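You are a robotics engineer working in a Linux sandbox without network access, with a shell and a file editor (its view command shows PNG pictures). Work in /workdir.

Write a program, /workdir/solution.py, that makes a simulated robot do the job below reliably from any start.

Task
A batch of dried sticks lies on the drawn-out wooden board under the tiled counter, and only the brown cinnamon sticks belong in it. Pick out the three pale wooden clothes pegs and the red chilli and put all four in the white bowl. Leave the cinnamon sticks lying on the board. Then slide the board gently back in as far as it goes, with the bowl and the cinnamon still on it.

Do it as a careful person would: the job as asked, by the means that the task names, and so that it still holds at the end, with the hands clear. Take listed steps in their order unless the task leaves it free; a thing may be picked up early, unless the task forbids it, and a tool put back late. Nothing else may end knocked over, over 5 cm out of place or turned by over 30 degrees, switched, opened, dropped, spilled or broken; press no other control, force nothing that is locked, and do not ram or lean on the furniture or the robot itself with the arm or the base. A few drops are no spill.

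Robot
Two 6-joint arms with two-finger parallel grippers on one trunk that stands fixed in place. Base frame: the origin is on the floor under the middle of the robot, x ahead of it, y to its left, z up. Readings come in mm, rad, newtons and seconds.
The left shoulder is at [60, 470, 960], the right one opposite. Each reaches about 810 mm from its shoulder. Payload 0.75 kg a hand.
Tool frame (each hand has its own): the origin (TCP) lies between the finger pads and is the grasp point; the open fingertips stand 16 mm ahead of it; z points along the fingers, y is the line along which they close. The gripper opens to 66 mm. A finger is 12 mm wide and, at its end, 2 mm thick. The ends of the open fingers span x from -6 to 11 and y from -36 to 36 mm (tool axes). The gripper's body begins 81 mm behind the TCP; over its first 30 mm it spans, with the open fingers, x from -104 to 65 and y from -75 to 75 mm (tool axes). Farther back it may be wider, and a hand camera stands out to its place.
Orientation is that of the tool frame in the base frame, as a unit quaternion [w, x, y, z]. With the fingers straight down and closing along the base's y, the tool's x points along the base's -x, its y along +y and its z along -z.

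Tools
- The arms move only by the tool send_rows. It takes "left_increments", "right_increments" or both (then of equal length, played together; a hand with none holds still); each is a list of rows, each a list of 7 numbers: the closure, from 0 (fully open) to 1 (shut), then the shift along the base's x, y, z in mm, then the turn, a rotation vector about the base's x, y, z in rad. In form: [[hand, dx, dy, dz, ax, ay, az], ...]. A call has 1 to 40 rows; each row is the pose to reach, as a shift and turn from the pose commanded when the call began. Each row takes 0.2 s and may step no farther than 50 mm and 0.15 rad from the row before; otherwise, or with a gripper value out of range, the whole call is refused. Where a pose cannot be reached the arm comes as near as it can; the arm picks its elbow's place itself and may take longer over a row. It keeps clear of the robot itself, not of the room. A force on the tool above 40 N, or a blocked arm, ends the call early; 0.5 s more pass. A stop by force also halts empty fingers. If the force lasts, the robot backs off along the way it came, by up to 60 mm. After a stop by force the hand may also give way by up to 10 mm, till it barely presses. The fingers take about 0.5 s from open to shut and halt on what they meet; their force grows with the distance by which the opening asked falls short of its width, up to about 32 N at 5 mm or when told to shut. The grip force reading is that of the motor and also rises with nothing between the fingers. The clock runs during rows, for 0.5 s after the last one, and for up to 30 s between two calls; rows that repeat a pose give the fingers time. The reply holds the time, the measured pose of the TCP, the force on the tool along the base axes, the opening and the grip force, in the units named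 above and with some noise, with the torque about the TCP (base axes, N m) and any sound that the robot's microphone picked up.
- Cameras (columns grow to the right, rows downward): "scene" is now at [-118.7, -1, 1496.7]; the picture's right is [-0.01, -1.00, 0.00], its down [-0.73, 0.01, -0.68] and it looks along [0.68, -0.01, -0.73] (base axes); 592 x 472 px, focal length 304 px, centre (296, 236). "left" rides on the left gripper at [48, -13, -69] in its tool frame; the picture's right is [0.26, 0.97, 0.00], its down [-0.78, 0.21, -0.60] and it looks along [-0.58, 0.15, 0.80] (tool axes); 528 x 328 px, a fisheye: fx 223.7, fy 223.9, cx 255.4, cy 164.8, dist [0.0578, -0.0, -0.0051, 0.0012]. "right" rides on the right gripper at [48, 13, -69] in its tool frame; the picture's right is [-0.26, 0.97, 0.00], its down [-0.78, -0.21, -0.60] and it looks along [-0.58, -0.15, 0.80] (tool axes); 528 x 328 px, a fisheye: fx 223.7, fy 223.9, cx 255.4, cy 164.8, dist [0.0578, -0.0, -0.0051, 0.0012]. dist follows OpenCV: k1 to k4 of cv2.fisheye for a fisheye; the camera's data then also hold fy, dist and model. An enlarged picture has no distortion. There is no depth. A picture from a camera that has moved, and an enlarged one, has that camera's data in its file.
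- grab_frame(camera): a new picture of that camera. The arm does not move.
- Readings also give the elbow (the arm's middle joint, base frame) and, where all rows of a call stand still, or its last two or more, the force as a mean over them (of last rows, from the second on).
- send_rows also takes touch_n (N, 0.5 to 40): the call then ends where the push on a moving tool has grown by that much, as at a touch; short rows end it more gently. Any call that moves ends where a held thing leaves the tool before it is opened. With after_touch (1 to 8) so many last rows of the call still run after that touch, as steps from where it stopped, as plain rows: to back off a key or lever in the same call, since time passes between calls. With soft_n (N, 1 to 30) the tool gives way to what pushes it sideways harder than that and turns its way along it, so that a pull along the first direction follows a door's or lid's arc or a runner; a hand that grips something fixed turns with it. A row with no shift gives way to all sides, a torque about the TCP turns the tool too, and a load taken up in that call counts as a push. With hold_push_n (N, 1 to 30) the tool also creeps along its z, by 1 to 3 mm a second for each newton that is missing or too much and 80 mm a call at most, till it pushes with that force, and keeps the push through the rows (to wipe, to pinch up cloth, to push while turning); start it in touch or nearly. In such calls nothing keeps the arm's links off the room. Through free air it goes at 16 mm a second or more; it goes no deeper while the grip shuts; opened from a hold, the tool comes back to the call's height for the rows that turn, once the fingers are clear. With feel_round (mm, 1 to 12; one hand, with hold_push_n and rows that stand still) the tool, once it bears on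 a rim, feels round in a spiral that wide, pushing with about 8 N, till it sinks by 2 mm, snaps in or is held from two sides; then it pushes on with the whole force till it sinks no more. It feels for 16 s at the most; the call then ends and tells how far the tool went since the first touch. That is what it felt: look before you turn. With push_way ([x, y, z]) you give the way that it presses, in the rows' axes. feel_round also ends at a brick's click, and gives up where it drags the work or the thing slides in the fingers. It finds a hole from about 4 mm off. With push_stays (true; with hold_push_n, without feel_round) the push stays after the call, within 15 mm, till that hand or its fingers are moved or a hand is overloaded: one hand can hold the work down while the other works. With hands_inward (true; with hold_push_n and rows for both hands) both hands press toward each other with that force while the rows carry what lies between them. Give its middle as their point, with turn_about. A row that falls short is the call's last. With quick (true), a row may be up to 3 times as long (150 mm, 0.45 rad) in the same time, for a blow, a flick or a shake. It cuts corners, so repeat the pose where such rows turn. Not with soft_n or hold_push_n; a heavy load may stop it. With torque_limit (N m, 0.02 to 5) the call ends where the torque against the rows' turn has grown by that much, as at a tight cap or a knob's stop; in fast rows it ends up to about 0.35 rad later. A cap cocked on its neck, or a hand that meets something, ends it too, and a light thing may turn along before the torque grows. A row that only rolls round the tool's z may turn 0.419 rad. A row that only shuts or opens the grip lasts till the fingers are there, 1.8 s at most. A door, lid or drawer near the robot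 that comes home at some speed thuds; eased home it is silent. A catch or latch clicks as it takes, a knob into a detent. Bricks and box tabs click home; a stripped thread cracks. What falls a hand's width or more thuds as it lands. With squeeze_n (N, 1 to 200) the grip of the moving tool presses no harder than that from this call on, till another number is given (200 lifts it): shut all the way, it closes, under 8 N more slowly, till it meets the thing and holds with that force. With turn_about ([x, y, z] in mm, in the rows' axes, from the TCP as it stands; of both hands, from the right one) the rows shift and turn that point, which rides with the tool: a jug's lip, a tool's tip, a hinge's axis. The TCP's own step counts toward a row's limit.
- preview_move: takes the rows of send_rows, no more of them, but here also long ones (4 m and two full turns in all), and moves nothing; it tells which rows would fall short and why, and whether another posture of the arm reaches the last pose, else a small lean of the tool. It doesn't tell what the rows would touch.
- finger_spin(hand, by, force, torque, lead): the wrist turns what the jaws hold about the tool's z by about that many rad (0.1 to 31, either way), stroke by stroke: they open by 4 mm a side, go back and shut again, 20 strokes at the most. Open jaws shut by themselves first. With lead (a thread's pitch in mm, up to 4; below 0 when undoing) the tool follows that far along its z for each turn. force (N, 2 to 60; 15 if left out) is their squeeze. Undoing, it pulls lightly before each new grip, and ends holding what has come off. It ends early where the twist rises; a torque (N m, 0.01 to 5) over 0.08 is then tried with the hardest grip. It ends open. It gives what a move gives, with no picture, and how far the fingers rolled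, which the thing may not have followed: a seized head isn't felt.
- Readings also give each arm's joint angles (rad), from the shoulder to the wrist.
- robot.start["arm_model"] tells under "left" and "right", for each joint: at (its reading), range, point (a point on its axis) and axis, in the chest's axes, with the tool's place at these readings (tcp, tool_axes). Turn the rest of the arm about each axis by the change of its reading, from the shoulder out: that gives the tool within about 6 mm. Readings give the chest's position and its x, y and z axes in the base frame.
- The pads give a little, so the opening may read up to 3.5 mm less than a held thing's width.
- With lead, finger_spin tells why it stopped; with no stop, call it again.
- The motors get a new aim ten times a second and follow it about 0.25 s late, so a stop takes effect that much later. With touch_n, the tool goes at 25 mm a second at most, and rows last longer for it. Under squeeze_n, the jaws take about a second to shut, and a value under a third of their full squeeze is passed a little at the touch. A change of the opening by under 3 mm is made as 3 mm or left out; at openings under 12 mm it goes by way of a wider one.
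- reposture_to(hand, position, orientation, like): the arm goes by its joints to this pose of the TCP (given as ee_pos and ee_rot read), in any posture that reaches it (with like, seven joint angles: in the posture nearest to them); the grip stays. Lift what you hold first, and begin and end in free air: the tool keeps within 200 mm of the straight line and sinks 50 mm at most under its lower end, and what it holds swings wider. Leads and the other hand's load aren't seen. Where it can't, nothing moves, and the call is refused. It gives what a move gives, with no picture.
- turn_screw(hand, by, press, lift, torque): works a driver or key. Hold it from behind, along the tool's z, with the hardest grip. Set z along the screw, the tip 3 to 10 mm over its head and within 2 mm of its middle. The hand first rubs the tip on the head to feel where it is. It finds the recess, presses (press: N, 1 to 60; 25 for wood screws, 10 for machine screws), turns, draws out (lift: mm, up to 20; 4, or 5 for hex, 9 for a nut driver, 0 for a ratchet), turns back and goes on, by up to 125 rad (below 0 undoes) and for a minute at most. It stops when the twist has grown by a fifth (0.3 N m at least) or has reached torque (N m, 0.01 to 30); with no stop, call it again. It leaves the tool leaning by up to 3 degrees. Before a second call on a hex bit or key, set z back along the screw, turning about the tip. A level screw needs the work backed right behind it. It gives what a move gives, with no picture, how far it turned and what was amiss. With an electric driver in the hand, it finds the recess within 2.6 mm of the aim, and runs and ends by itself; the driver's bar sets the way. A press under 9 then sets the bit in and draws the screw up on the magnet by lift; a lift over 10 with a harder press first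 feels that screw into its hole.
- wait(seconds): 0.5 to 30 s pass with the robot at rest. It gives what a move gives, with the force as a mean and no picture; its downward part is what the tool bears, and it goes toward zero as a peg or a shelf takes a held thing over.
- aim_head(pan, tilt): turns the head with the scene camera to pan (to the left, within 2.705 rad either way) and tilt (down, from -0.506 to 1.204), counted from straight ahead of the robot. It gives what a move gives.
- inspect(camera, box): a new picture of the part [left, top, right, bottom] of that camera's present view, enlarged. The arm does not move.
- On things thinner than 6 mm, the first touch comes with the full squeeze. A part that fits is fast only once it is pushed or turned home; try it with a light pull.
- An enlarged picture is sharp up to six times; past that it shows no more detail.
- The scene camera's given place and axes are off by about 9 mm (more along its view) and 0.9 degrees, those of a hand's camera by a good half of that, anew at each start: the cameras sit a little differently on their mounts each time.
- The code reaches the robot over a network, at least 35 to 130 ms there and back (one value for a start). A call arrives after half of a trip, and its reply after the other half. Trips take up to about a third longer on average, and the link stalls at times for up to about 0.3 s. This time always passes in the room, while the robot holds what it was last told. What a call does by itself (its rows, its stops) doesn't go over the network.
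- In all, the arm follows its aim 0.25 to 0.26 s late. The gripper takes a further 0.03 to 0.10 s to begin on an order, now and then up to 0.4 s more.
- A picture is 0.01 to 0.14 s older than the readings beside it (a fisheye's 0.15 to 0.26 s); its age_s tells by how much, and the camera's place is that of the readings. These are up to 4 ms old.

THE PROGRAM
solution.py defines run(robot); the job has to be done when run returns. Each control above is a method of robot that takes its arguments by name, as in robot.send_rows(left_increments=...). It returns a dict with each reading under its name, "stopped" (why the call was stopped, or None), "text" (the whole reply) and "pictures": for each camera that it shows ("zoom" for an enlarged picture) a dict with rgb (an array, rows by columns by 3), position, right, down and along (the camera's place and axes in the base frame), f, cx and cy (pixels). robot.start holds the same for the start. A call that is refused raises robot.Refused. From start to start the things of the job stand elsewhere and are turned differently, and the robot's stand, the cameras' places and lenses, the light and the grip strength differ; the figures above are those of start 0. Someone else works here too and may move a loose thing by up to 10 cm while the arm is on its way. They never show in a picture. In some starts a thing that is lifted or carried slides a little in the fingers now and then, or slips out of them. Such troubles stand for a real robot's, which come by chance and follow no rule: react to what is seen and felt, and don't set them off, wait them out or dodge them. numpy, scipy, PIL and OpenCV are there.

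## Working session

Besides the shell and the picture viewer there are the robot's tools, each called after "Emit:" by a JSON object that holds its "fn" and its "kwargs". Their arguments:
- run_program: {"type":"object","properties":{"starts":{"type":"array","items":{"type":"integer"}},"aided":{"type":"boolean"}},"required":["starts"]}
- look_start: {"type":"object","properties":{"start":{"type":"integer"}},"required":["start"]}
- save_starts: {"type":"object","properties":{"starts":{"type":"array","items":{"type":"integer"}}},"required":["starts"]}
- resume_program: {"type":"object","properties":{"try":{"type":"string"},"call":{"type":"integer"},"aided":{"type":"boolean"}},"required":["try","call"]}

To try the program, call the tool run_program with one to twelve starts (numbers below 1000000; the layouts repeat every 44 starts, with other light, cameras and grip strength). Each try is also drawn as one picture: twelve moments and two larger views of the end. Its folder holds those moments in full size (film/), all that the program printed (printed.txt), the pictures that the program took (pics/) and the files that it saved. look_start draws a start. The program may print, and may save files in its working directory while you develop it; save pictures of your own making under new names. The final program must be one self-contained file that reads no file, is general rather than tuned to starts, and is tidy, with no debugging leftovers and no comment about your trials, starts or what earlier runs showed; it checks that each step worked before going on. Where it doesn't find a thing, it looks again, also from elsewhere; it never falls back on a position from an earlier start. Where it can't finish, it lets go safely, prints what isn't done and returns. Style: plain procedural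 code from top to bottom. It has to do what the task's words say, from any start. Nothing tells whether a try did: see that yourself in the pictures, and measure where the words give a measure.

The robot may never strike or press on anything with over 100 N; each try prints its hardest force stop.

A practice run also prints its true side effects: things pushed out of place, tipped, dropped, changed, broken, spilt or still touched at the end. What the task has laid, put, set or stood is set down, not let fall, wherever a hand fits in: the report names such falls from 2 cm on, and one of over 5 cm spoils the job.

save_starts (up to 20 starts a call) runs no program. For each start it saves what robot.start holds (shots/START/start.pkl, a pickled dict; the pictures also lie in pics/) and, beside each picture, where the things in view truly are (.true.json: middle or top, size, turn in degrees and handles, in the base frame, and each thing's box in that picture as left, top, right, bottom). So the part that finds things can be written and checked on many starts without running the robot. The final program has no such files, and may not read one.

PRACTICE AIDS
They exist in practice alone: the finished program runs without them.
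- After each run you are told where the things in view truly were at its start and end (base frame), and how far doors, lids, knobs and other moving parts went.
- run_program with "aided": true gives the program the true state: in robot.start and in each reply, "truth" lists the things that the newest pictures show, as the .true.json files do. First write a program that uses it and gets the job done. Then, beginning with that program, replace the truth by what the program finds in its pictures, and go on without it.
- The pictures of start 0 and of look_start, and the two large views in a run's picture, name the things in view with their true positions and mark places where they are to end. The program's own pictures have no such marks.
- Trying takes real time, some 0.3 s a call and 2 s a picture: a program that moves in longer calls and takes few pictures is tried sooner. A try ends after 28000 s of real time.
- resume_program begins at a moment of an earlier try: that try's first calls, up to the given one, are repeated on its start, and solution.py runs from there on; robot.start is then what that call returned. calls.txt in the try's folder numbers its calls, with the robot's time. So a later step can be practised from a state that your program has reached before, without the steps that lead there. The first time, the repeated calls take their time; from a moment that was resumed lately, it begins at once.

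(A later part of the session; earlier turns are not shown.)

```bash
cd /workdir; cat dev/parts/p4_job.py
```

```text
# ---------------------------------------------------------------- looking

def overview(robot, scene):
    """An enlarged picture of the board from the head camera, whose distance is corrected."""
    return advanced(robot.inspect(camera="scene", box=scene["box"])["pictures"]["zoom"], scene["advance"])


def hand_picture(robot, hand):
    """A picture from the hand's camera, with the part that the lens and the fingers leave clear."""
    latest.update(robot.grab_frame(camera=hand))
    picture = latest["pictures"][hand]
    rows, columns = np.indices(picture["rgb"].shape[:2])
    covered = np.hypot(columns - picture["cx"], rows - picture["cy"]) > 1.15 * picture["f"]
    fingers = gripper_points(latest[f"{hand}_opening"])[0]
    for side in (-1, 1):
        covered |= fill_hull(rows.shape, project(picture, carried(fingers[side * fingers[:, 1] > 0], *pose(hand))))
    return dict(picture, clear=~grow(covered, 10))


def find_board(robot):
    """Turn the head until the board is in view, and measure it. Gives None if it is nowhere."""
    for pan, tilt in ((0.05, 0.78), (0.4, 0.8), (-0.35, 0.8), (0.05, 0.6)):
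        robot.aim_head(pan=pan, tilt=tilt)
        picture = robot.grab_frame(camera="scene")["pictures"]["scene"]
        rough = spot_board(picture)
        inward, left = board_axes(rough)
        depth, side = np.array([(-70, 0), (10, 250), (10, -250), (200, 380), (200, -380), (560, 360), (560, -360)]).T
        corners = project(picture, rough["front"] + np.outer(depth, inward) + np.outer(side, left))
        size = np.array(picture["rgb"].shape[1::-1])
        box = [int(value) for value in (*np.clip(corners.min(0), 0, size - 20), *np.clip(corners.max(0), 20, size))]
        board = fit_board(overview(robot, {"box": box, "advance": 0.0}), rough)
        if board["fit"] > 0.6:
            return dict(board, box=box)
    return None


def measure_slide(picture, scene):
    """How far the board has gone in since it was first seen."""
    wood, inward = woodness(picture), board_axes(scene)[0]
    points, normals = board_outline(scene, picture["position"])
    nose = normals @ inward < -0.5
    slides = np.arange(-60.0, scene["counter"] - 100.0)
    fits = [edge_contrast(picture, wood, points[nose] + slide * inward, normals[nose], 5.0).mean() for slide in slides]
    return slides[np.argmax(fits)]


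def shift_world(world, offset):
    world["front"], world["bowl"] = world["front"] + offset, world["bowl"] + offset
    world["offset"] = world["offset"] + offset
    for thing in world["things"]:
        thing["at"] = thing["at"] + offset


def note_bowl(scene, world):
    """Keep track of the bowl's own place on the board, which goes along where someone else moves the bowl."""
    here = np.array(on_board(world, world["bowl"]))
    if scene["bowl_seen"] is not None and norm(here - scene["bowl_seen"]) > 22.0:
        scene["bowl_place"] = scene["bowl_place"] + here - scene["bowl_seen"]
    scene["bowl_seen"], world["bowl_place"] = here, scene["bowl_place"]


def survey(robot, scene):
    """Where the board, the bowl and the things are now, as the hands would find them. None without a bowl."""
    for hand in SHOULDER:
        park(robot, hand)
    for _ in range(3):
        picture = overview(robot, scene)
        slid, inward = measure_slide(picture, scene), board_axes(scene)[0]
        world = {"front": scene["front"] + slid * inward, "heading": scene["heading"], "counter": scene["counter"] - slid,
                 "slid": slid, "in_bowl": scene["in_bowl"], "offset": np.zeros(3)}
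        world["bowl"], fit = find_bowl(picture, world, world["front"] + 230.0 * inward, 330.0)
        if fit > 0.45:
            note_bowl(scene, world)
            world["things"] = find_things(picture, world, 5.0)
            shift_world(world, np.median(scene["offsets"] or np.zeros((1, 3)), 0))
            return world
    return None


def strays_among(scene, world, things):
    """The pegs and chillies among these things, each with the hands that have tried to take it there."""
    strays = []
    for thing in things:
        if thing["kind"] in WANTED:
            thing["tried"] = [hand for hand, place in scene["tried"] if norm(place - on_board(world, thing["at"])) < 15.0]
            missing = scene["in_bowl"].count(thing["kind"]) < WANTED[thing["kind"]]
            if thing["fit"] > SURE_FIT[thing["kind"]] or (missing and len(thing["tried"]) < 2):
                strays.append(thing)
    return strays


def look_behind_bowl(robot, scene, world):
    """Look for pegs and chilli with the hands' cameras, from either side of the bowl."""
    for hand in SHOULDER:
        outward = level(world["bowl"] + 80.0 * unit(0.0) - SHOULDER[hand])
        heading = bearing(outward)
        place = SHOULDER[hand] + min(norm(outward) - 130.0, 640.0) * unit(heading) + 30.0 * UP
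        closure[hand] = 0.0
        swing(robot, hand, place, attitude(heading, 0.45))
        strays = strays_among(scene, world, find_things(hand_picture(robot, hand), world, 18.0))
        park(robot, hand)
        if strays:
            return strays
    return []


# ---------------------------------------------------------------- pegs and chilli

def holding(hand):
    return 3.0 < latest[f"{hand}_opening"] < 17.0


def close_in(robot, scene, world, thing, grasp):
    """Bring the open fingers just over the thing, under the hand's camera. Gives the grasp as it stands then, or None."""
    hand, height, radius = grasp["hand"], FAR_HEIGHT, 60.0
    closure[hand] = 1.0 - grasp["opening"] / FULL_OPENING
    if not swing(robot, hand, hover(grasp["position"], grasp["rotation"], height), grasp["rotation"]):
        return None
    for _ in range(6):
        seen = find_again(hand_picture(robot, hand), world, thing, radius)
        miss = level(seen["at"] - thing["at"])
        moved = abs(np.sin(seen["yaw"] - thing["yaw"])) > 0.4 or (norm(miss) > 28.0 and not thing["tried"])
        if moved or seen["fit"] < 0.7 * SURE_FIT[thing["kind"]]:
            return None
        shift_world(world, miss)
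        scene["offsets"].append(world["offset"])
        thing["yaw"] = seen["yaw"]
        grasp = plan_grasp(hand, world, thing, keep=grasp)
        if np.isinf(grasp["cost"]):
            return None
        closure[hand] = 1.0 - grasp["opening"] / FULL_OPENING
        position, rotation = pose(hand)
        astray = norm(level(hover(grasp["position"], grasp["rotation"], height) - position))
        if height == NEAR_HEIGHT and astray < 7.0 and norm(turn_between(rotation, grasp["rotation"])) < 0.12:
            return grasp
        height, radius = max(height - 45.0, NEAR_HEIGHT), 30.0
        if not settle(robot, hand, hover(grasp["position"], grasp["rotation"], height), grasp["rotation"], tolerance=height / 5):
            return None
    return None


def pick(robot, thing, grasp):
    """Go down till the fingertips touch the board, and lift the thing. Gives the hold, or None."""
    hand = grasp["hand"]
    lower(robot, hand, grasp["position"] - 14.0 * UP, grasp["rotation"])
    hold = hold_of(thing["kind"], pose(hand)[1], grasp["offset"])
    shut(robot, hand, SQUEEZE[thing["kind"]])
    if not holding(hand):
        open_to(robot, hand, grasp["opening"])
        return None
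    rise(robot, hand, CLEAR_HEIGHT)
    return hold if holding(hand) else None


def let_go(robot, hand):
    """Open a little and draw the fingers out. Tells whether they held the thing till then."""
    held = holding(hand)
    open_to(robot, hand, RELEASE_OPENING)
    rise(robot, hand, CLEAR_HEIGHT)
    return held


def put_in_bowl(robot, hand, world, hold):
    """Carry the held thing to the bowl under the hand's camera, and lay it in. Tells whether it did."""
    height = FAR_HEIGHT
    for _ in range(9):
        release = plan_release(hand, world, hold)
        if np.isinf(release["cost"]) or not holding(hand):
            return False
        over = hover(release["position"], release["rotation"], height)
        if height == FAR_HEIGHT:
            rise(robot, hand, CLEAR_HEIGHT)
            arrived = swing(robot, hand, over, release["rotation"])
        else:
            arrived = settle(robot, hand, over, release["rotation"], tolerance=height / 5)
        if not arrived:
            height = FAR_HEIGHT
        elif height > NEAR_HEIGHT:
            bowl, fit = find_bowl(hand_picture(robot, hand), world, world["bowl"], 130.0)
            if fit < 0.22:
                return False
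            height = FAR_HEIGHT if norm(bowl - world["bowl"]) > 35.0 else max(height - 45.0, NEAR_HEIGHT)
            world["bowl"] = bowl
        elif lower(robot, hand, release["position"], release["rotation"]) < 20.0:
            return let_go(robot, hand)
        else:
            height = FAR_HEIGHT
    return False


def lay_on_board(robot, hand, world, hold, grasp):
    """Lay the held thing down on a free place that the other hand reaches, or else back where it was."""
    rise(robot, hand, CLEAR_HEIGHT)
    relay = plan_relay(hand, world, hold, grasp["rotation"])
    position, rotation = ((grasp if np.isinf(relay["cost"]) else relay)[key] for key in ("position", "rotation"))
    swing(robot, hand, hover(position, rotation, FAR_HEIGHT), rotation)
    if holding(hand):
        settle(robot, hand, hover(position, rotation, NEAR_HEIGHT), rotation, tolerance=8.0)
        lower(robot, hand, position - 8.0 * UP, rotation)
    let_go(robot, hand)


def choose(world, strays):
    """The thing to take next with its grasp, and whether that hand reaches into the bowl."""
    to_bowl = {hand: plan_release(hand, world, hold_of("peg", attitude(0.0, 0.45), 0.0))["cost"] for hand in SHOULDER}
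    limit = min(max(7.0, min(to_bowl.values())), 15.0)
    options = []
    for thing in strays:
        later = 10.0 * (thing["kind"] != "chilli") + 30.0 * (thing["fit"] < SURE_FIT[thing["kind"]])
        for hand in SHOULDER:
            grasp, direct, tries = plan_grasp(hand, world, thing), to_bowl[hand] <= limit, thing["tried"].count(hand)
            cost = grasp["cost"] + later + (0.3 * to_bowl[hand] if direct else 12.0) + (2.0 * tries ** 2 if tries < 4 else np.inf)
            options.append((cost, thing, grasp, direct))
    return min(options, key=lambda option: option[0])


def sort_things(robot, scene):
    """Put the pegs and the chilli in the bowl. Gives what isn't done, or None."""
    for _ in range(30):
        world = survey(robot, scene)
        if world is None:
            return "the bowl was not found"
        strays = strays_among(scene, world, world["things"])
        if not strays and len(scene["in_bowl"]) < sum(WANTED.values()):
            strays = look_behind_bowl(robot, scene, world)
            world["things"] += strays
        if not strays:
            return None
        cost, thing, grasp, direct = choose(world, strays)
        if (np.isinf(cost) or not direct) and draw_bowl(robot, scene, world):
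            continue
        if np.isinf(cost):
            return f"a {thing['kind']} lies where no hand can take it"
        hand = grasp["hand"]
        scene["tried"].append((hand, np.array(on_board(world, thing["at"]))))
        grasp = close_in(robot, scene, world, thing, grasp)
        hold = grasp and pick(robot, thing, grasp)
        if hold is None:
            continue
        world["things"] = [other for other in world["things"] if other is not thing]
        if direct and put_in_bowl(robot, hand, world, hold):
            scene["in_bowl"].append(thing["kind"])
        elif holding(hand):
            lay_on_board(robot, hand, world, hold, grasp)
    return "a peg or the chilli is still on the board"


# ---------------------------------------------------------------- the bowl and the board

def draw_bowl(robot, scene, world):
    """Where the bowl would stop the board early, pinch its rim and draw it forward. Tells whether that was tried."""
    goal = plan_bowl_spot(world)
    if goal is None or scene["draws"] >= 6:
        return False
    grasp = min((plan_rim_grasp(hand, world, goal) for hand in SHOULDER), key=lambda plan: plan["cost"])
    if np.isinf(grasp["cost"]):
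        return False
    scene["draws"] += 1
    hand, position, rotation = grasp["hand"], grasp["position"], grasp["rotation"]
    shift, bowl = level(goal - world["bowl"]), world["bowl"]
    closure[hand] = 1.0 - RIM_OPENING / FULL_OPENING
    if not swing(robot, hand, hover(position, rotation, 80.0), rotation):
        return True
    for height in (40.0, NEAR_HEIGHT):
        seen, fit = find_bowl(hand_picture(robot, hand), world, bowl, 130.0, grasp["side"])
        if fit < 0.22 or norm(seen - bowl) > 30.0:
            return True
        position, bowl = position + level(seen - bowl), seen
        if not settle(robot, hand, hover(position, rotation, height), rotation, tolerance=height / 6):
            return True
    scene["bowl_seen"] = None
    if lower(robot, hand, position, rotation) < 8.0 and 1.0 < shut(robot, hand, 25.0) < 10.0:
        start = pose(hand)[0]
        for share in np.linspace(0.0, 1.0, int(norm(shift) / 22.0) + 2)[1:]:
            if not glide(robot, hand, start + share * shift, rotation, step=7.0):
                break
        else:
            settle(robot, hand, start + shift, rotation)
    open_to(robot, hand, RIM_OPENING)
    rise(robot, hand, CLEAR_HEIGHT)
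    return True


def make_room(robot, scene):
    """Set the bowl where it lets the board go in farthest. Gives what isn't done, or None."""
    while True:
        world = survey(robot, scene)
        if world is None:
            return "the bowl was not found"
        if not draw_bowl(robot, scene, world):
            return None


def push_board(robot, scene, world, goal):
    """Push the board in slowly, watching its edge, till it has slid this far. Tells whether it met its stop first."""
    push = min((plan_push(hand, world, goal - world["slid"]) for hand in SHOULDER), key=lambda plan: plan["cost"])
    if np.isinf(push["cost"]):
        return False
    hand, rotation, inward = push["hand"], push["rotation"], board_axes(world)[0]
    start = push["position"] - PUSH_RUN_UP * inward
    closure[hand] = 1.0
    if not (swing(robot, hand, hover(start, rotation, 130.0), rotation) and settle(robot, hand, start, rotation, tolerance=8.0)
            and settle(robot, hand, start + 25.0 * inward, rotation, tolerance=6.0)):
        return False
    slid, pressed, home = world["slid"], 0.0, False
    for _ in range(40):
        gone = (pose(hand)[0] - start) @ inward
        slipped_off = gone - (slid - world["slid"]) > PUSH_RUN_UP + 45.0
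        if slid > goal - 2.0 or slipped_off or home or pressed > 40.0:
            break
        step = np.clip(0.5 * (goal - slid), 4.0, 25.0)
        if not glide(robot, hand, start + (gone + step) * inward, rotation, step=step / 4):
            pressed = np.inf
        gain = (pose(hand)[0] - start) @ inward - gone
        pressed = pressed + step - gain if gain < 0.35 * step else 0.0
        slid = measure_slide(overview(robot, scene), scene)
        home = pressed > 11.0 and scene["counter"] - slid < BOARD_HOME + 16.0
    glide(robot, hand, pose(hand)[0] - 60.0 * inward, rotation)
    return home


def slide_board_in(robot, scene):
    """Slide the board in till it meets its stop or the bowl allows no more. Gives what isn't done, or None."""
    world = survey(robot, scene)
    if world is None:
        return "the bowl was not found"
    goal = world["slid"] + max(travel_left(world, world["bowl"], LEEWAY) - 3.0, 0.0)
    for _ in range(4):
        home = push_board(robot, scene, world, goal)
        world = survey(robot, scene)
        if world is None:
            return "the bowl is no longer seen on the board"
        if home:
            return None
        if world["slid"] > goal - 8.0:
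            short = world["counter"] - BOARD_HOME
            return f"the bowl keeps the board about {short:.0f} mm from its stop" if short > 10.0 else None
    return "the board would not slide in all the way"


def do_job(robot):
    """Gives what isn't done, or None."""
    for hand in SHOULDER:
        park(robot, hand)
    scene = find_board(robot)
    if scene is None:
        return "the board was not found"
    scene.update(offsets=[], tried=[], in_bowl=[], draws=0, bowl_place=np.zeros(2), bowl_seen=np.zeros(2))
    # Drawing the bowl forward may uncover something, so the board is looked over once more.
    problem = sort_things(robot, scene) or make_room(robot, scene) or sort_things(robot, scene)
    if problem:
        return f"{problem}, so the board stays out"
    if len(scene["in_bowl"]) < sum(WANTED.values()):
        print(f"Only {len(scene['in_bowl'])} things were laid in the bowl, but no other peg or chilli is to be seen on the board.")
    return slide_board_in(robot, scene)


def run(robot):
    latest.update(robot.start)
    closure.update(left=0.0, right=0.0)
    try:
        problem = do_job(robot)
    except robot.Refused as refusal:
        problem = f"the robot refused a step ({refusal})"
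    for hand in SHOULDER:
        if closure[hand] == 1.0 and holding(hand):
            position, rotation = pose(hand)
            lower(robot, hand, level(position) + BOARD_TOP * UP, rotation)
            let_go(robot, hand)
        park(robot, hand)
    if problem:
        print(f"Not done: {problem}.")
```

```bash
cd /workdir; cat dev/parts/p2_vision.py; cat dev/dbg.py; cat dev/env.py; cat dev/ed.py; cat dev/build.sh
```

```text
# ---------------------------------------------------------------- pictures

def project(picture, points):
    """Pixels at which the points appear; far outside for points behind the camera."""
    offset = points - picture["position"]
    x, y, z = offset @ picture["right"], offset @ picture["down"], offset @ picture["along"]
    if picture.get("model") == "fisheye":
        radius = np.hypot(x, y) + 1e-9
        angle = np.minimum(np.arctan2(radius, z), 1.5)
        scale = angle * np.polyval([*picture["dist"][::-1], 1.0], angle ** 2) / radius
    else:
        scale = 1.0 / np.maximum(z, 1.0)
    return np.stack([picture["cx"] + picture["f"] * x * scale,
                     picture["cy"] + picture.get("fy", picture["f"]) * y * scale], -1)


def sample(image, pixels):
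    """The image's values at a two-dimensional array of pixels, zero outside of it."""
    pixels = np.clip(pixels, -9, 9999).astype(np.float32)
    return cv2.remap(image.astype(np.float32), pixels[..., 0], pixels[..., 1], cv2.INTER_LINEAR)


def top_view(picture, middle, half, height, step):
    """The picture as seen on a level square: its points, log colours and which are in sight."""
    ticks = np.arange(-half, half + step / 2, step)
    x, y = np.meshgrid(middle[0] + ticks, middle[1] + ticks)
    points = np.stack([x, y, np.full_like(x, height)], -1)
    pixels = project(picture, points)
    clear = picture.get("clear", np.ones(picture["rgb"].shape[:2]))
    return points, np.log(sample(picture["rgb"], pixels) + 4.0), sample(clear, pixels) > 0.99


def cast(picture, points, height):
    """Where the points seem to lie on the level plane at this height."""
    eye = picture["position"]
    return eye + (points - eye) * ((eye[2] - height) / np.maximum(eye[2] - points[..., 2], 1.0))[..., None]


def fill_hull(shape, pixels):
    mask = np.zeros(shape, np.uint8)
    corners = np.round(np.clip(pixels, -4000, 4000) * 16).astype(np.int32)
    cv2.fillConvexPoly(mask, cv2.convexHull(corners.reshape(-1, 2)), 1, shift=4)
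    return mask > 0


def grow(mask, pixels):
    """The mask widened by so many pixels, or narrowed where that number is negative."""
    disc = cv2.getStructuringElement(cv2.MORPH_ELLIPSE, (2 * abs(pixels) + 1,) * 2)
    return (cv2.dilate if pixels > 0 else cv2.erode)(mask.astype(np.uint8), disc) > 0


def match(image, weights):
    """The weighted sum of the image round each of its points."""
    return cv2.filter2D(image.astype(np.float32), -1, weights, borderType=cv2.BORDER_CONSTANT)


def peak(score, points):
    """The place of the highest score, refined between the grid's points, and that score."""
    row, column = np.unravel_index(score.argmax(), score.shape)
    near = np.s_[max(row - 2, 0):row + 3, max(column - 2, 0):column + 3]
    weight = np.maximum(score[near] - 0.85 * abs(score[row, column]), 0.0) + 1e-9
    return np.tensordot(weight, points[near], 2) / weight.sum(), score[row, column]


# ---------------------------------------------------------------- the board

def board_axes(board):
    """The direction in which the board slides in, and the one across it to the left."""
    return unit(board["heading"]), unit(board["heading"] + np.pi / 2)


def on_board(board, points):
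    """How far behind the board's front and how far to the left of its middle the points lie."""
    inward, left = board_axes(board)
    return (points - board["front"]) @ inward, (points - board["front"]) @ left


def inside_edge(board, points):
    """How far the points lie inside the board's outline."""
    depth, side = on_board(board, points)
    ahead = np.maximum(BOARD_NOSE - depth, 0.0) / BOARD_NOSE
    across = np.abs(side) / BOARD_HALF_WIDTH + 1e-9
    radius = np.hypot(ahead, across)
    return (1.0 - radius) * radius / np.hypot(ahead / BOARD_NOSE, across / BOARD_HALF_WIDTH)


def board_outline(board, eye):
    """Points round the free part of the board as the eye sees it, and their outward normals."""
    inward, left = board_axes(board)
    angle = np.linspace(-np.pi / 2, np.pi / 2, 61)
    straight = np.linspace(BOARD_NOSE, BOARD_NOSE + 150.0, 12)
    depth = np.r_[straight, BOARD_NOSE * (1 - np.cos(angle)), straight]
    angle = np.r_[np.full(12, -np.pi / 2), angle, np.full(12, np.pi / 2)]
    points = board["front"] + np.outer(depth, inward) + np.outer(BOARD_HALF_WIDTH * np.sin(angle), left)
    normals = np.outer(-np.cos(angle) / BOARD_NOSE, inward) + np.outer(np.sin(angle) / BOARD_HALF_WIDTH, left)
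    normals /= norm(normals)[:, None]
    facing = ((eye - points) * normals).sum(1) > 0
    return points - np.outer(facing, BOARD_THICKNESS * UP), normals


def woodness(picture):
    """How strongly each pixel has the board's warm yellow, from 0 to 1."""
    red, green, blue = np.moveaxis(cv2.GaussianBlur(picture["rgb"].astype(np.float32), (0, 0), 0.8), -1, 0)
    yellow = np.maximum(np.minimum(green - blue, 0.7 * (red - blue)), 0.0)
    return np.minimum(yellow / max(np.percentile(yellow, 95), 1.0), 1.0)


def edge_contrast(picture, wood, points, normals, width):
    """For each point, how much more wood there is just inside it than just outside."""
    offsets = np.array([-1.0, -0.4, 0.4, 1.0])[:, None, None] * width * normals
    values = sample(wood, project(picture, points + offsets))
    return values[:2].mean(0) - values[2:].mean(0)


def spot_board(picture):
    """Search for the board's shape wherever both arms could reach its front. Gives a rough pose."""
    step = 10.0
    points, _, _ = top_view(picture, (500.0, 0.0), 1000.0, BOARD_TOP, step)
    wood = sample(woodness(picture), project(picture, points)) ** 2
    reach = np.max([norm(level(points - shoulder)) for shoulder in SHOULDER.values()], 0)
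    x, y = np.meshgrid(*[np.arange(-660.0, 661.0, step)] * 2)
    around = np.stack([x, y, np.zeros_like(x)], -1)
    found = []
    for heading in np.radians(np.arange(-72, 73, 8)):
        trial = {"front": np.zeros(3), "heading": heading}
        inside, depth = inside_edge(trial, around), on_board(trial, around)[0]
        top = (inside > 0) & (depth < 420)
        beyond = (inside > -60) & (depth < 580) & ((inside < -10) | (depth > 520))
        score = match(wood, top / top.sum() - beyond / beyond.sum())
        front, fit = peak(np.where(reach < 850, score, -1.0), points)
        found.append({"front": front, "heading": heading, "fit": fit})
    return max(found, key=lambda board: board["fit"])


def advanced(picture, distance):
    """The picture with its camera moved along its view."""
    return dict(picture, position=picture["position"] + distance * picture["along"])


def fit_board(picture, rough):
    """Fit the board's outline, the rail over it, and how much nearer the camera is than it says."""
    wood = woodness(picture)
    colour = np.log(cv2.GaussianBlur(picture["rgb"].astype(np.float32), (0, 0), 0.8) + 4.0)
    warmth = np.minimum(colour[..., 0] - colour[..., 2], 1.0)

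    def pose(x):
        return {"front": np.array([x[0], x[1], BOARD_TOP]), "heading": x[2] / 300.0, "counter": x[3], "advance": 3 * x[4]}

    def contrast(x, width):
        board = pose(x)
        view = advanced(picture, board["advance"])
        inward, left = board_axes(board)
        rail = level(board["front"]) + board["counter"] * inward + RAIL_BOTTOM * UP + np.outer(np.arange(-270, 271, 20), left)
        return (edge_contrast(view, wood, *board_outline(board, view["position"]), width).mean()
                + 0.5 * edge_contrast(view, warmth, rail, np.tile(inward, (len(rail), 1)), width).mean())

    fits = []
    for advance in (-10.0, 0.0, 10.0):
        x = max(([*rough["front"][:2], 300.0 * rough["heading"], depth, advance] for depth in range(380, 560, 5)),
                key=lambda x: contrast(x, 30.0))
        for width in (30.0, 15.0, 8.0, 4.0):
            simplex = np.vstack([x, x + 0.5 * width * np.eye(5)])
            x = minimize(lambda x: -contrast(x, width), x, method="Nelder-Mead",
                         options={"initial_simplex": simplex, "xatol": 0.2, "fatol": 1e-4}).x
        fits.append(dict(pose(x), fit=contrast(x, 6.0)))
    return max(fits, key=lambda board: board["fit"])


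# ---------------------------------------------------------------- the bowl

def bowl_points(middle):
    rings = BOWL_PROFILE[:, :1, None] * unit(np.linspace(0, 2 * np.pi, 48, endpoint=False))
    return level(middle) + rings + BOWL_PROFILE[:, 1:, None] * UP


def find_bowl(picture, board, guess, radius, side=np.zeros(3)):
    """Match the bowl's white silhouette within this radius of the guess. Gives its middle and the fit.

    With `side`, a level unit vector, the rim on that side counts most.
    """
    step = 2.0
    for half, stress in ((radius, np.zeros(3)), (20.0, side)):
        points, colour, seen = top_view(picture, guess, half + 150.0, RIM_HEIGHT, step)
        if seen.sum() < 500:
            return guess, 0.0
        blue = colour[..., 2] - colour[..., 0]
        wood, china = np.percentile(blue[seen], [20, 97])
        white = np.clip((blue - wood) / max(china - wood, 0.5) * 4.0 - 2.2, -1.0, 1.0) * seen
        outline = (cast(picture, bowl_points(guess), RIM_HEIGHT) - guess)[..., :2] / step + 75
        body, mouth = fill_hull((151, 151), outline), fill_hull((151, 151), outline[-1])
        rows, columns = (np.indices((151, 151)) - 75) * step / RIM_RADIUS
        weight = np.exp(2.0 * (stress[0] * columns + stress[1] * rows))
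        inner, outer = weight * (mouth & ~grow(mouth, -4)), weight * (grow(mouth, 4) & ~body)
        shape = 0.4 * inner / inner.sum() - 0.4 * outer / outer.sum() + 0.2 * mouth / mouth.sum()
        possible = (inside_edge(board, points) > -10.0) & (on_board(board, points)[0] < board["counter"] - 40.0)
        guess, fit = peak(np.where(possible & (norm(level(points - guess)) < half), match(white, shape), -1.0), points)
    return guess, fit


# ---------------------------------------------------------------- pegs, chilli and cinnamon

def from_thing(thing, points):
    """Distance of the points from the thing's surface."""
    offset, axis = points - thing["at"], unit(thing["yaw"])
    half = (LENGTH[thing["kind"]] - THICKNESS) / 2
    return norm(offset - np.clip(offset @ axis, -half, half)[..., None] * axis) - THICKNESS / 2


def bar(kind, yaw, offsets, step):
    """Weights that take the mean over a thing lying at this yaw, less the mean round about it."""
    along, across = np.abs(offsets @ unit(yaw)), np.abs(offsets @ unit(yaw + np.pi / 2))

    def box(margin):
        return (np.clip((LENGTH[kind] / 2 + margin - along) / step + 0.5, 0.0, 1.0)
                * np.clip((THICKNESS / 2 + margin - across) / step + 0.5, 0.0, 1.0))

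    body, around = box(0.0), box(9.0) - box(1.0)
    return (body / body.sum() - around / around.sum()).astype(np.float32)


def evidence(colour, seen, step):
    """For each kind of thing, how clearly each point's colour differs from the board's in that way."""
    def against_board(value):
        value = np.where(seen, value - np.median(value[seen]), 0.0)
        coarse = np.clip(value * 200 + 128, 0, 255).astype(np.uint8)
        return (value - (cv2.medianBlur(coarse, 2 * int(24 / step) + 1) - 128.0) / 200) * seen

    pale = against_board(colour[..., 1] - colour[..., 0])
    ruddy = -against_board(colour[..., 1] - 0.7 * colour[..., 0] - 0.3 * colour[..., 2])
    red = cv2.morphologyEx(np.clip((ruddy - 0.25) / 0.15, 0.0, 1.0), cv2.MORPH_CLOSE, np.ones((int(8 / step),) * 2))
    return {"peg": np.clip(pale / 0.1, 0.0, 1.0) * (ruddy < 0.08),
            "chilli": red,
            "cinnamon": np.clip((ruddy - 0.05) / 0.1, 0.0, 1.0) * ~grow(red > 0.9, int(3 / step))}


def find_bars(kind, proof, points, doubt, step, most, unseen=None):
    """The best places for things of one kind, given the doubt about each place, each with its fit from 0 to 1.

    With `unseen`, a thing may run on into that part of the view.
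    """
    yaws = np.radians(np.arange(0, 180, 6))
    x, y = np.meshgrid(*[np.arange(-round(57 / step), round(57 / step) + 1) * step] * 2)
    shapes = [bar(kind, yaw, np.stack([x, y, np.zeros_like(x)], -1), step) for yaw in yaws]
    scores = np.array([match(proof, shape) for shape in shapes])
    if unseen is not None:
        scores += [0.5 * match(unseen, np.maximum(shape, 0.0)) for shape in shapes]
    score, found = scores.max(0) - doubt, []
    for _ in range(most):
        at, by_yaw = peak(score, points)[0], scores.reshape(len(yaws), -1)[:, score.argmax()]
        weight = np.maximum(by_yaw - 0.8 * abs(by_yaw.max()), 0.0) + 1e-9
        thing = {"kind": kind, "at": at, "yaw": np.angle(weight @ np.exp(2j * yaws)) / 2}
        found.append(dict(thing, fit=float((bar(kind, thing["yaw"], points - at, step) * proof).sum())))
        distance = from_thing(thing, points)
        proof = proof * (distance > 3.0)
        score[distance < 8.0] = -1.0
    return sorted(found, key=lambda thing: -thing["fit"])


def board_view(picture, world, middle, half, step, margin):
    """A top view at the things' height. Only the bare board counts as seen, not the bowl or what is beyond the edge."""
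    points, colour, seen = top_view(picture, middle, half, BOARD_TOP + THICKNESS / 2, step)
    below = cast(picture, points, BOARD_TOP)
    bowl = fill_hull(seen.shape, (cast(picture, bowl_points(world["bowl"]), points[0, 0, 2]) - points[0, 0])[..., :2] / step)
    seen &= (inside_edge(world, below) > margin) & (on_board(world, below)[0] < world["counter"] + 15.0)
    return points, colour, seen & ~grow(bowl, int(margin / step))


def find_things(picture, world, margin):
    """Everything that may be lying on the board, looking no nearer than the margin to its edge and the bowl."""
    step = 1.5
    points, colour, seen = board_view(picture, world, world["front"] + 230.0 * board_axes(world)[0], 390.0, step, margin)
    if seen.sum() < 2000:
        return []
    proofs, doubt = evidence(colour, seen, step), 1.0 * (inside_edge(world, points) < 0)
    return [thing for kind in LENGTH for thing in find_bars(kind, proofs[kind], points, doubt, step, 6)
            if thing["fit"] > 0.55 * SURE_FIT[kind]]


def find_again(picture, world, thing, radius):
    """The best place for this thing within about the radius of where it was taken to be."""
    step = 1.0
    points, colour, seen = board_view(picture, world, thing["at"], radius + 80.0, step, 2.0)
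    if seen.sum() < 2000:
        return dict(thing, fit=0.0)
    proof, distance = evidence(colour, seen, step)[thing["kind"]], norm(points - thing["at"])
    doubt = np.maximum(distance - 22.0, 0.0) / 100.0 + (distance > radius)
    return find_bars(thing["kind"], proof, points, doubt, step, 1, unseen=~seen)[0]




# ================= debug wrapper (practice only)
import functools, pickle, time, traceback
np.set_printoptions(precision=1, suppress=True, linewidth=200)
LOG = open("log.txt", "w"); REC = []
def log(*a): print(*a, file=LOG, flush=True)
def _ang(R):
    a = Rotation.from_matrix(R).as_euler('ZXY', degrees=True); return (round(a[0]), round((360 - a[2]) % 360 - 180), round(a[1]))
def _fmt(v):
        return '{' + ' '.join(f"{k}={_fmt(x)}" for k, x in v.items() if k not in ('rgb', 'clear', 'right', 'down', 'along', 'dist', 'box', 'offsets')) + '}'
    if isinstance(v, (list, tuple)): return '[' + ', '.join(_fmt(x) for x in v) + ']'
    if isinstance(v, np.ndarray): return str(_ang(v)) if v.shape == (3, 3) else str(v)
    if isinstance(v, (float, np.floating)): return f"{v:.2f}"
    return str(v)
class Spy:
    def __init__(s, r): s.r = r; s.n = 0; s.truth = {}
    def __getattr__(s, k):
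        f = getattr(s.r, k)
        if k in ('start', 'Refused'): return f
        def g(**kw):
            r = f(**kw); s.n += 1
            if r.get('truth') and r.get('pictures'):
                s.truth = r['truth']
                log('      TRUTH', ' '.join(f"{t['name'].split()[-1]}{[round(x) for x in t['centre']]}{t.get('yaw', t.get('now'))}" + (f"T{t['tilt']}" if t.get('tilt') else '') for t in s.truth))
            if k == 'send_rows':
                h = 'left' if 'left_increments' in kw else 'right'; rows = kw[h + '_increments']
                extra = [l for l in r['text'].split('\n') if not l.startswith(('left_', 'right_', 'chest', 'head', 'clock', 'left joints', 'right joints'))]
                log(f"   #{s.n} t{r['clock']:.0f} {h[0]} n{len(rows)} d{np.array(rows[-1][1:4])} a{np.degrees(rows[-1][4:])} -> {np.array(r[h+'_ee_pos'])} F{np.array(r[h+'_wrist_force'])} op{r[h+'_opening']} g{r[h+'_grasp_force']}", r['stopped'] or '', ' '.join(extra)[:300])
                CALLS.append((s.n, h, rows, {k: v for k, v in r.items() if k.startswith(h) or k in ('clock', 'stopped')}))
                if r['stopped'] or any(w in r['text'] for w in ('thud', 'knock', 'clink', 'heard')): print(f"#{s.n}", (r['stopped'] or ' '.join(extra))[:90])
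            else: log(f"   #{s.n} {k} {kw}")
            return r
        return g
CALLS = []
def _trace(name):
    f = globals()[name]
    @functools.wraps(f)
    def g(*a, **k):
        if name in BIG: log(f"> {name}", _fmt([x for x in a[1:] if not (isinstance(x, dict) and ('things' in x or 'box' in x))]))
        snap = pickle.dumps([({kk: vv for kk, vv in x.items() if kk not in ('rgb', 'clear')} if isinstance(x, dict) else x) for x in a]) if name in KEEP else None
        r = f(*a, **k)
        if name in KEEP: REC.append(dict(name=name, call=SPY.n, args=pickle.loads(snap), result=r, truth=SPY.truth, latest={k: v for k, v in latest.items() if k.startswith(('left', 'right'))}))
        log(f"< {name}", _fmt(r))
        if name in SAY and (not r or name in ('draw_bowl', 'lay_on_board', 'look_behind_bowl')): print(f"#{SPY.n} {name}", _fmt(r)[:100])
        return r
    globals()[name] = g
BIG = ('close_in', 'pick', 'put_in_bowl', 'lay_on_board', 'draw_bowl', 'push_board', 'lower', 'settle', 'look_behind_bowl')
KEEP = ('find_again', 'find_bowl', 'find_things', 'measure_slide')
SAY = ('close_in', 'push_board', 'pick', 'put_in_bowl', 'lay_on_board', 'draw_bowl', 'look_behind_bowl')
for _n in BIG + ('find_board', 'survey', 'find_again', 'find_bowl', 'find_things', 'measure_slide', 'plan_relay', 'shut', 'plan_bowl_spot', 'plan_rim_grasp', 'plan_push', 'choose'): _trace(_n)
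_run = run
def run(robot):
    global SPY
    SPY = Spy(robot); t0 = time.time()
    try: _run(SPY)
    except Exception: traceback.print_exc(); print(traceback.format_exc()[-900:])
    print('calls', SPY.n, 'clock', latest['clock'], 'real', round(time.time() - t0))
    pickle.dump(dict(rec=REC, calls=CALLS), open('rec.pkl', 'wb'))
import sys,time,pickle,json,glob,os; sys.path.insert(0,'/workdir/dev')
import util
exec(''.join(open(f).read() for f in sorted(glob.glob('/workdir/dev/parts/p[0-4]_*.py'))))
np.set_printoptions(precision=1, suppress=True, linewidth=200)
KIND={'dolly peg':'peg','dried chilli':'chilli','cinnamon stick':'cinnamon','soup bowl':'bowl'}
class Fake:
    def __init__(s,p,h): s.p=p; s.h=h
    def grab_frame(s,camera): return {'pictures':{s.h:s.p}}
def records(run,name):
    """yield (record, picture) for traced vision calls"""
    D=pickle.load(open(run+'/rec.pkl','rb'))
    files=[(f,json.load(open(f))) for f in sorted(glob.glob(run+'/pics/*.json')) if not f.endswith('true.json') and '/000_' not in f and not f.endswith('scene.json')]
    calls=sorted({r['call'] for r in D['rec']})
    files=files[1:]
    if len(files)!=len(calls): print('mismatch',run,len(files),len(calls))
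    for r in D['rec']:
        if r['name']!=name: continue
        f=files[calls.index(r['call'])][0][:-5]+'.png'; p=util.load(f); h=f[:-4].split('_')[-1]
        if h!='zoom':
            latest.update(r['latest']); p=hand_picture(Fake(p,h),h)
        else: p['position']=r['args'][0]['position']
        r['hand']=h; r['file']=f
        yield r,p
def true_near(r,kind,at):
    c=[t for t in r['truth'] if KIND.get(t['name'])==kind]
    return min(c,key=lambda t:norm(level(np.array(t['centre'])-at))) if c else None
import re
def sub(f,a,b,n=1):
    f='/workdir/dev/parts/'+f; s=open(f).read(); assert s.count(a)==n,(f,a,s.count(a)); open(f,'w').write(s.replace(a,b))
def subfn(f,name,new):
    f='/workdir/dev/parts/'+f; s=open(f).read(); m=re.search(r'^def '+name+r'\(.*?(?=^def |^# ---|\Z)',s,re.S|re.M); assert m,name
    open(f,'w').write(s[:m.start()]+(new.strip('\n')+'\n\n\n' if new.strip() else '')+s[m.end():])
H,A,V,P,J='p0_head.py','p1_arm.py','p2_vision.py','p3_plan.py','p4_job.py'
#!/bin/bash
cd /workdir/dev; cat parts/p[0-4]_*.py > ../solution.py
[ "$1" = dbg ] && cat dbg.py >> ../solution.py
python3 -m py_compile ../solution.py && wc -l ../solution.py; rm -rf ../__pycache__
```

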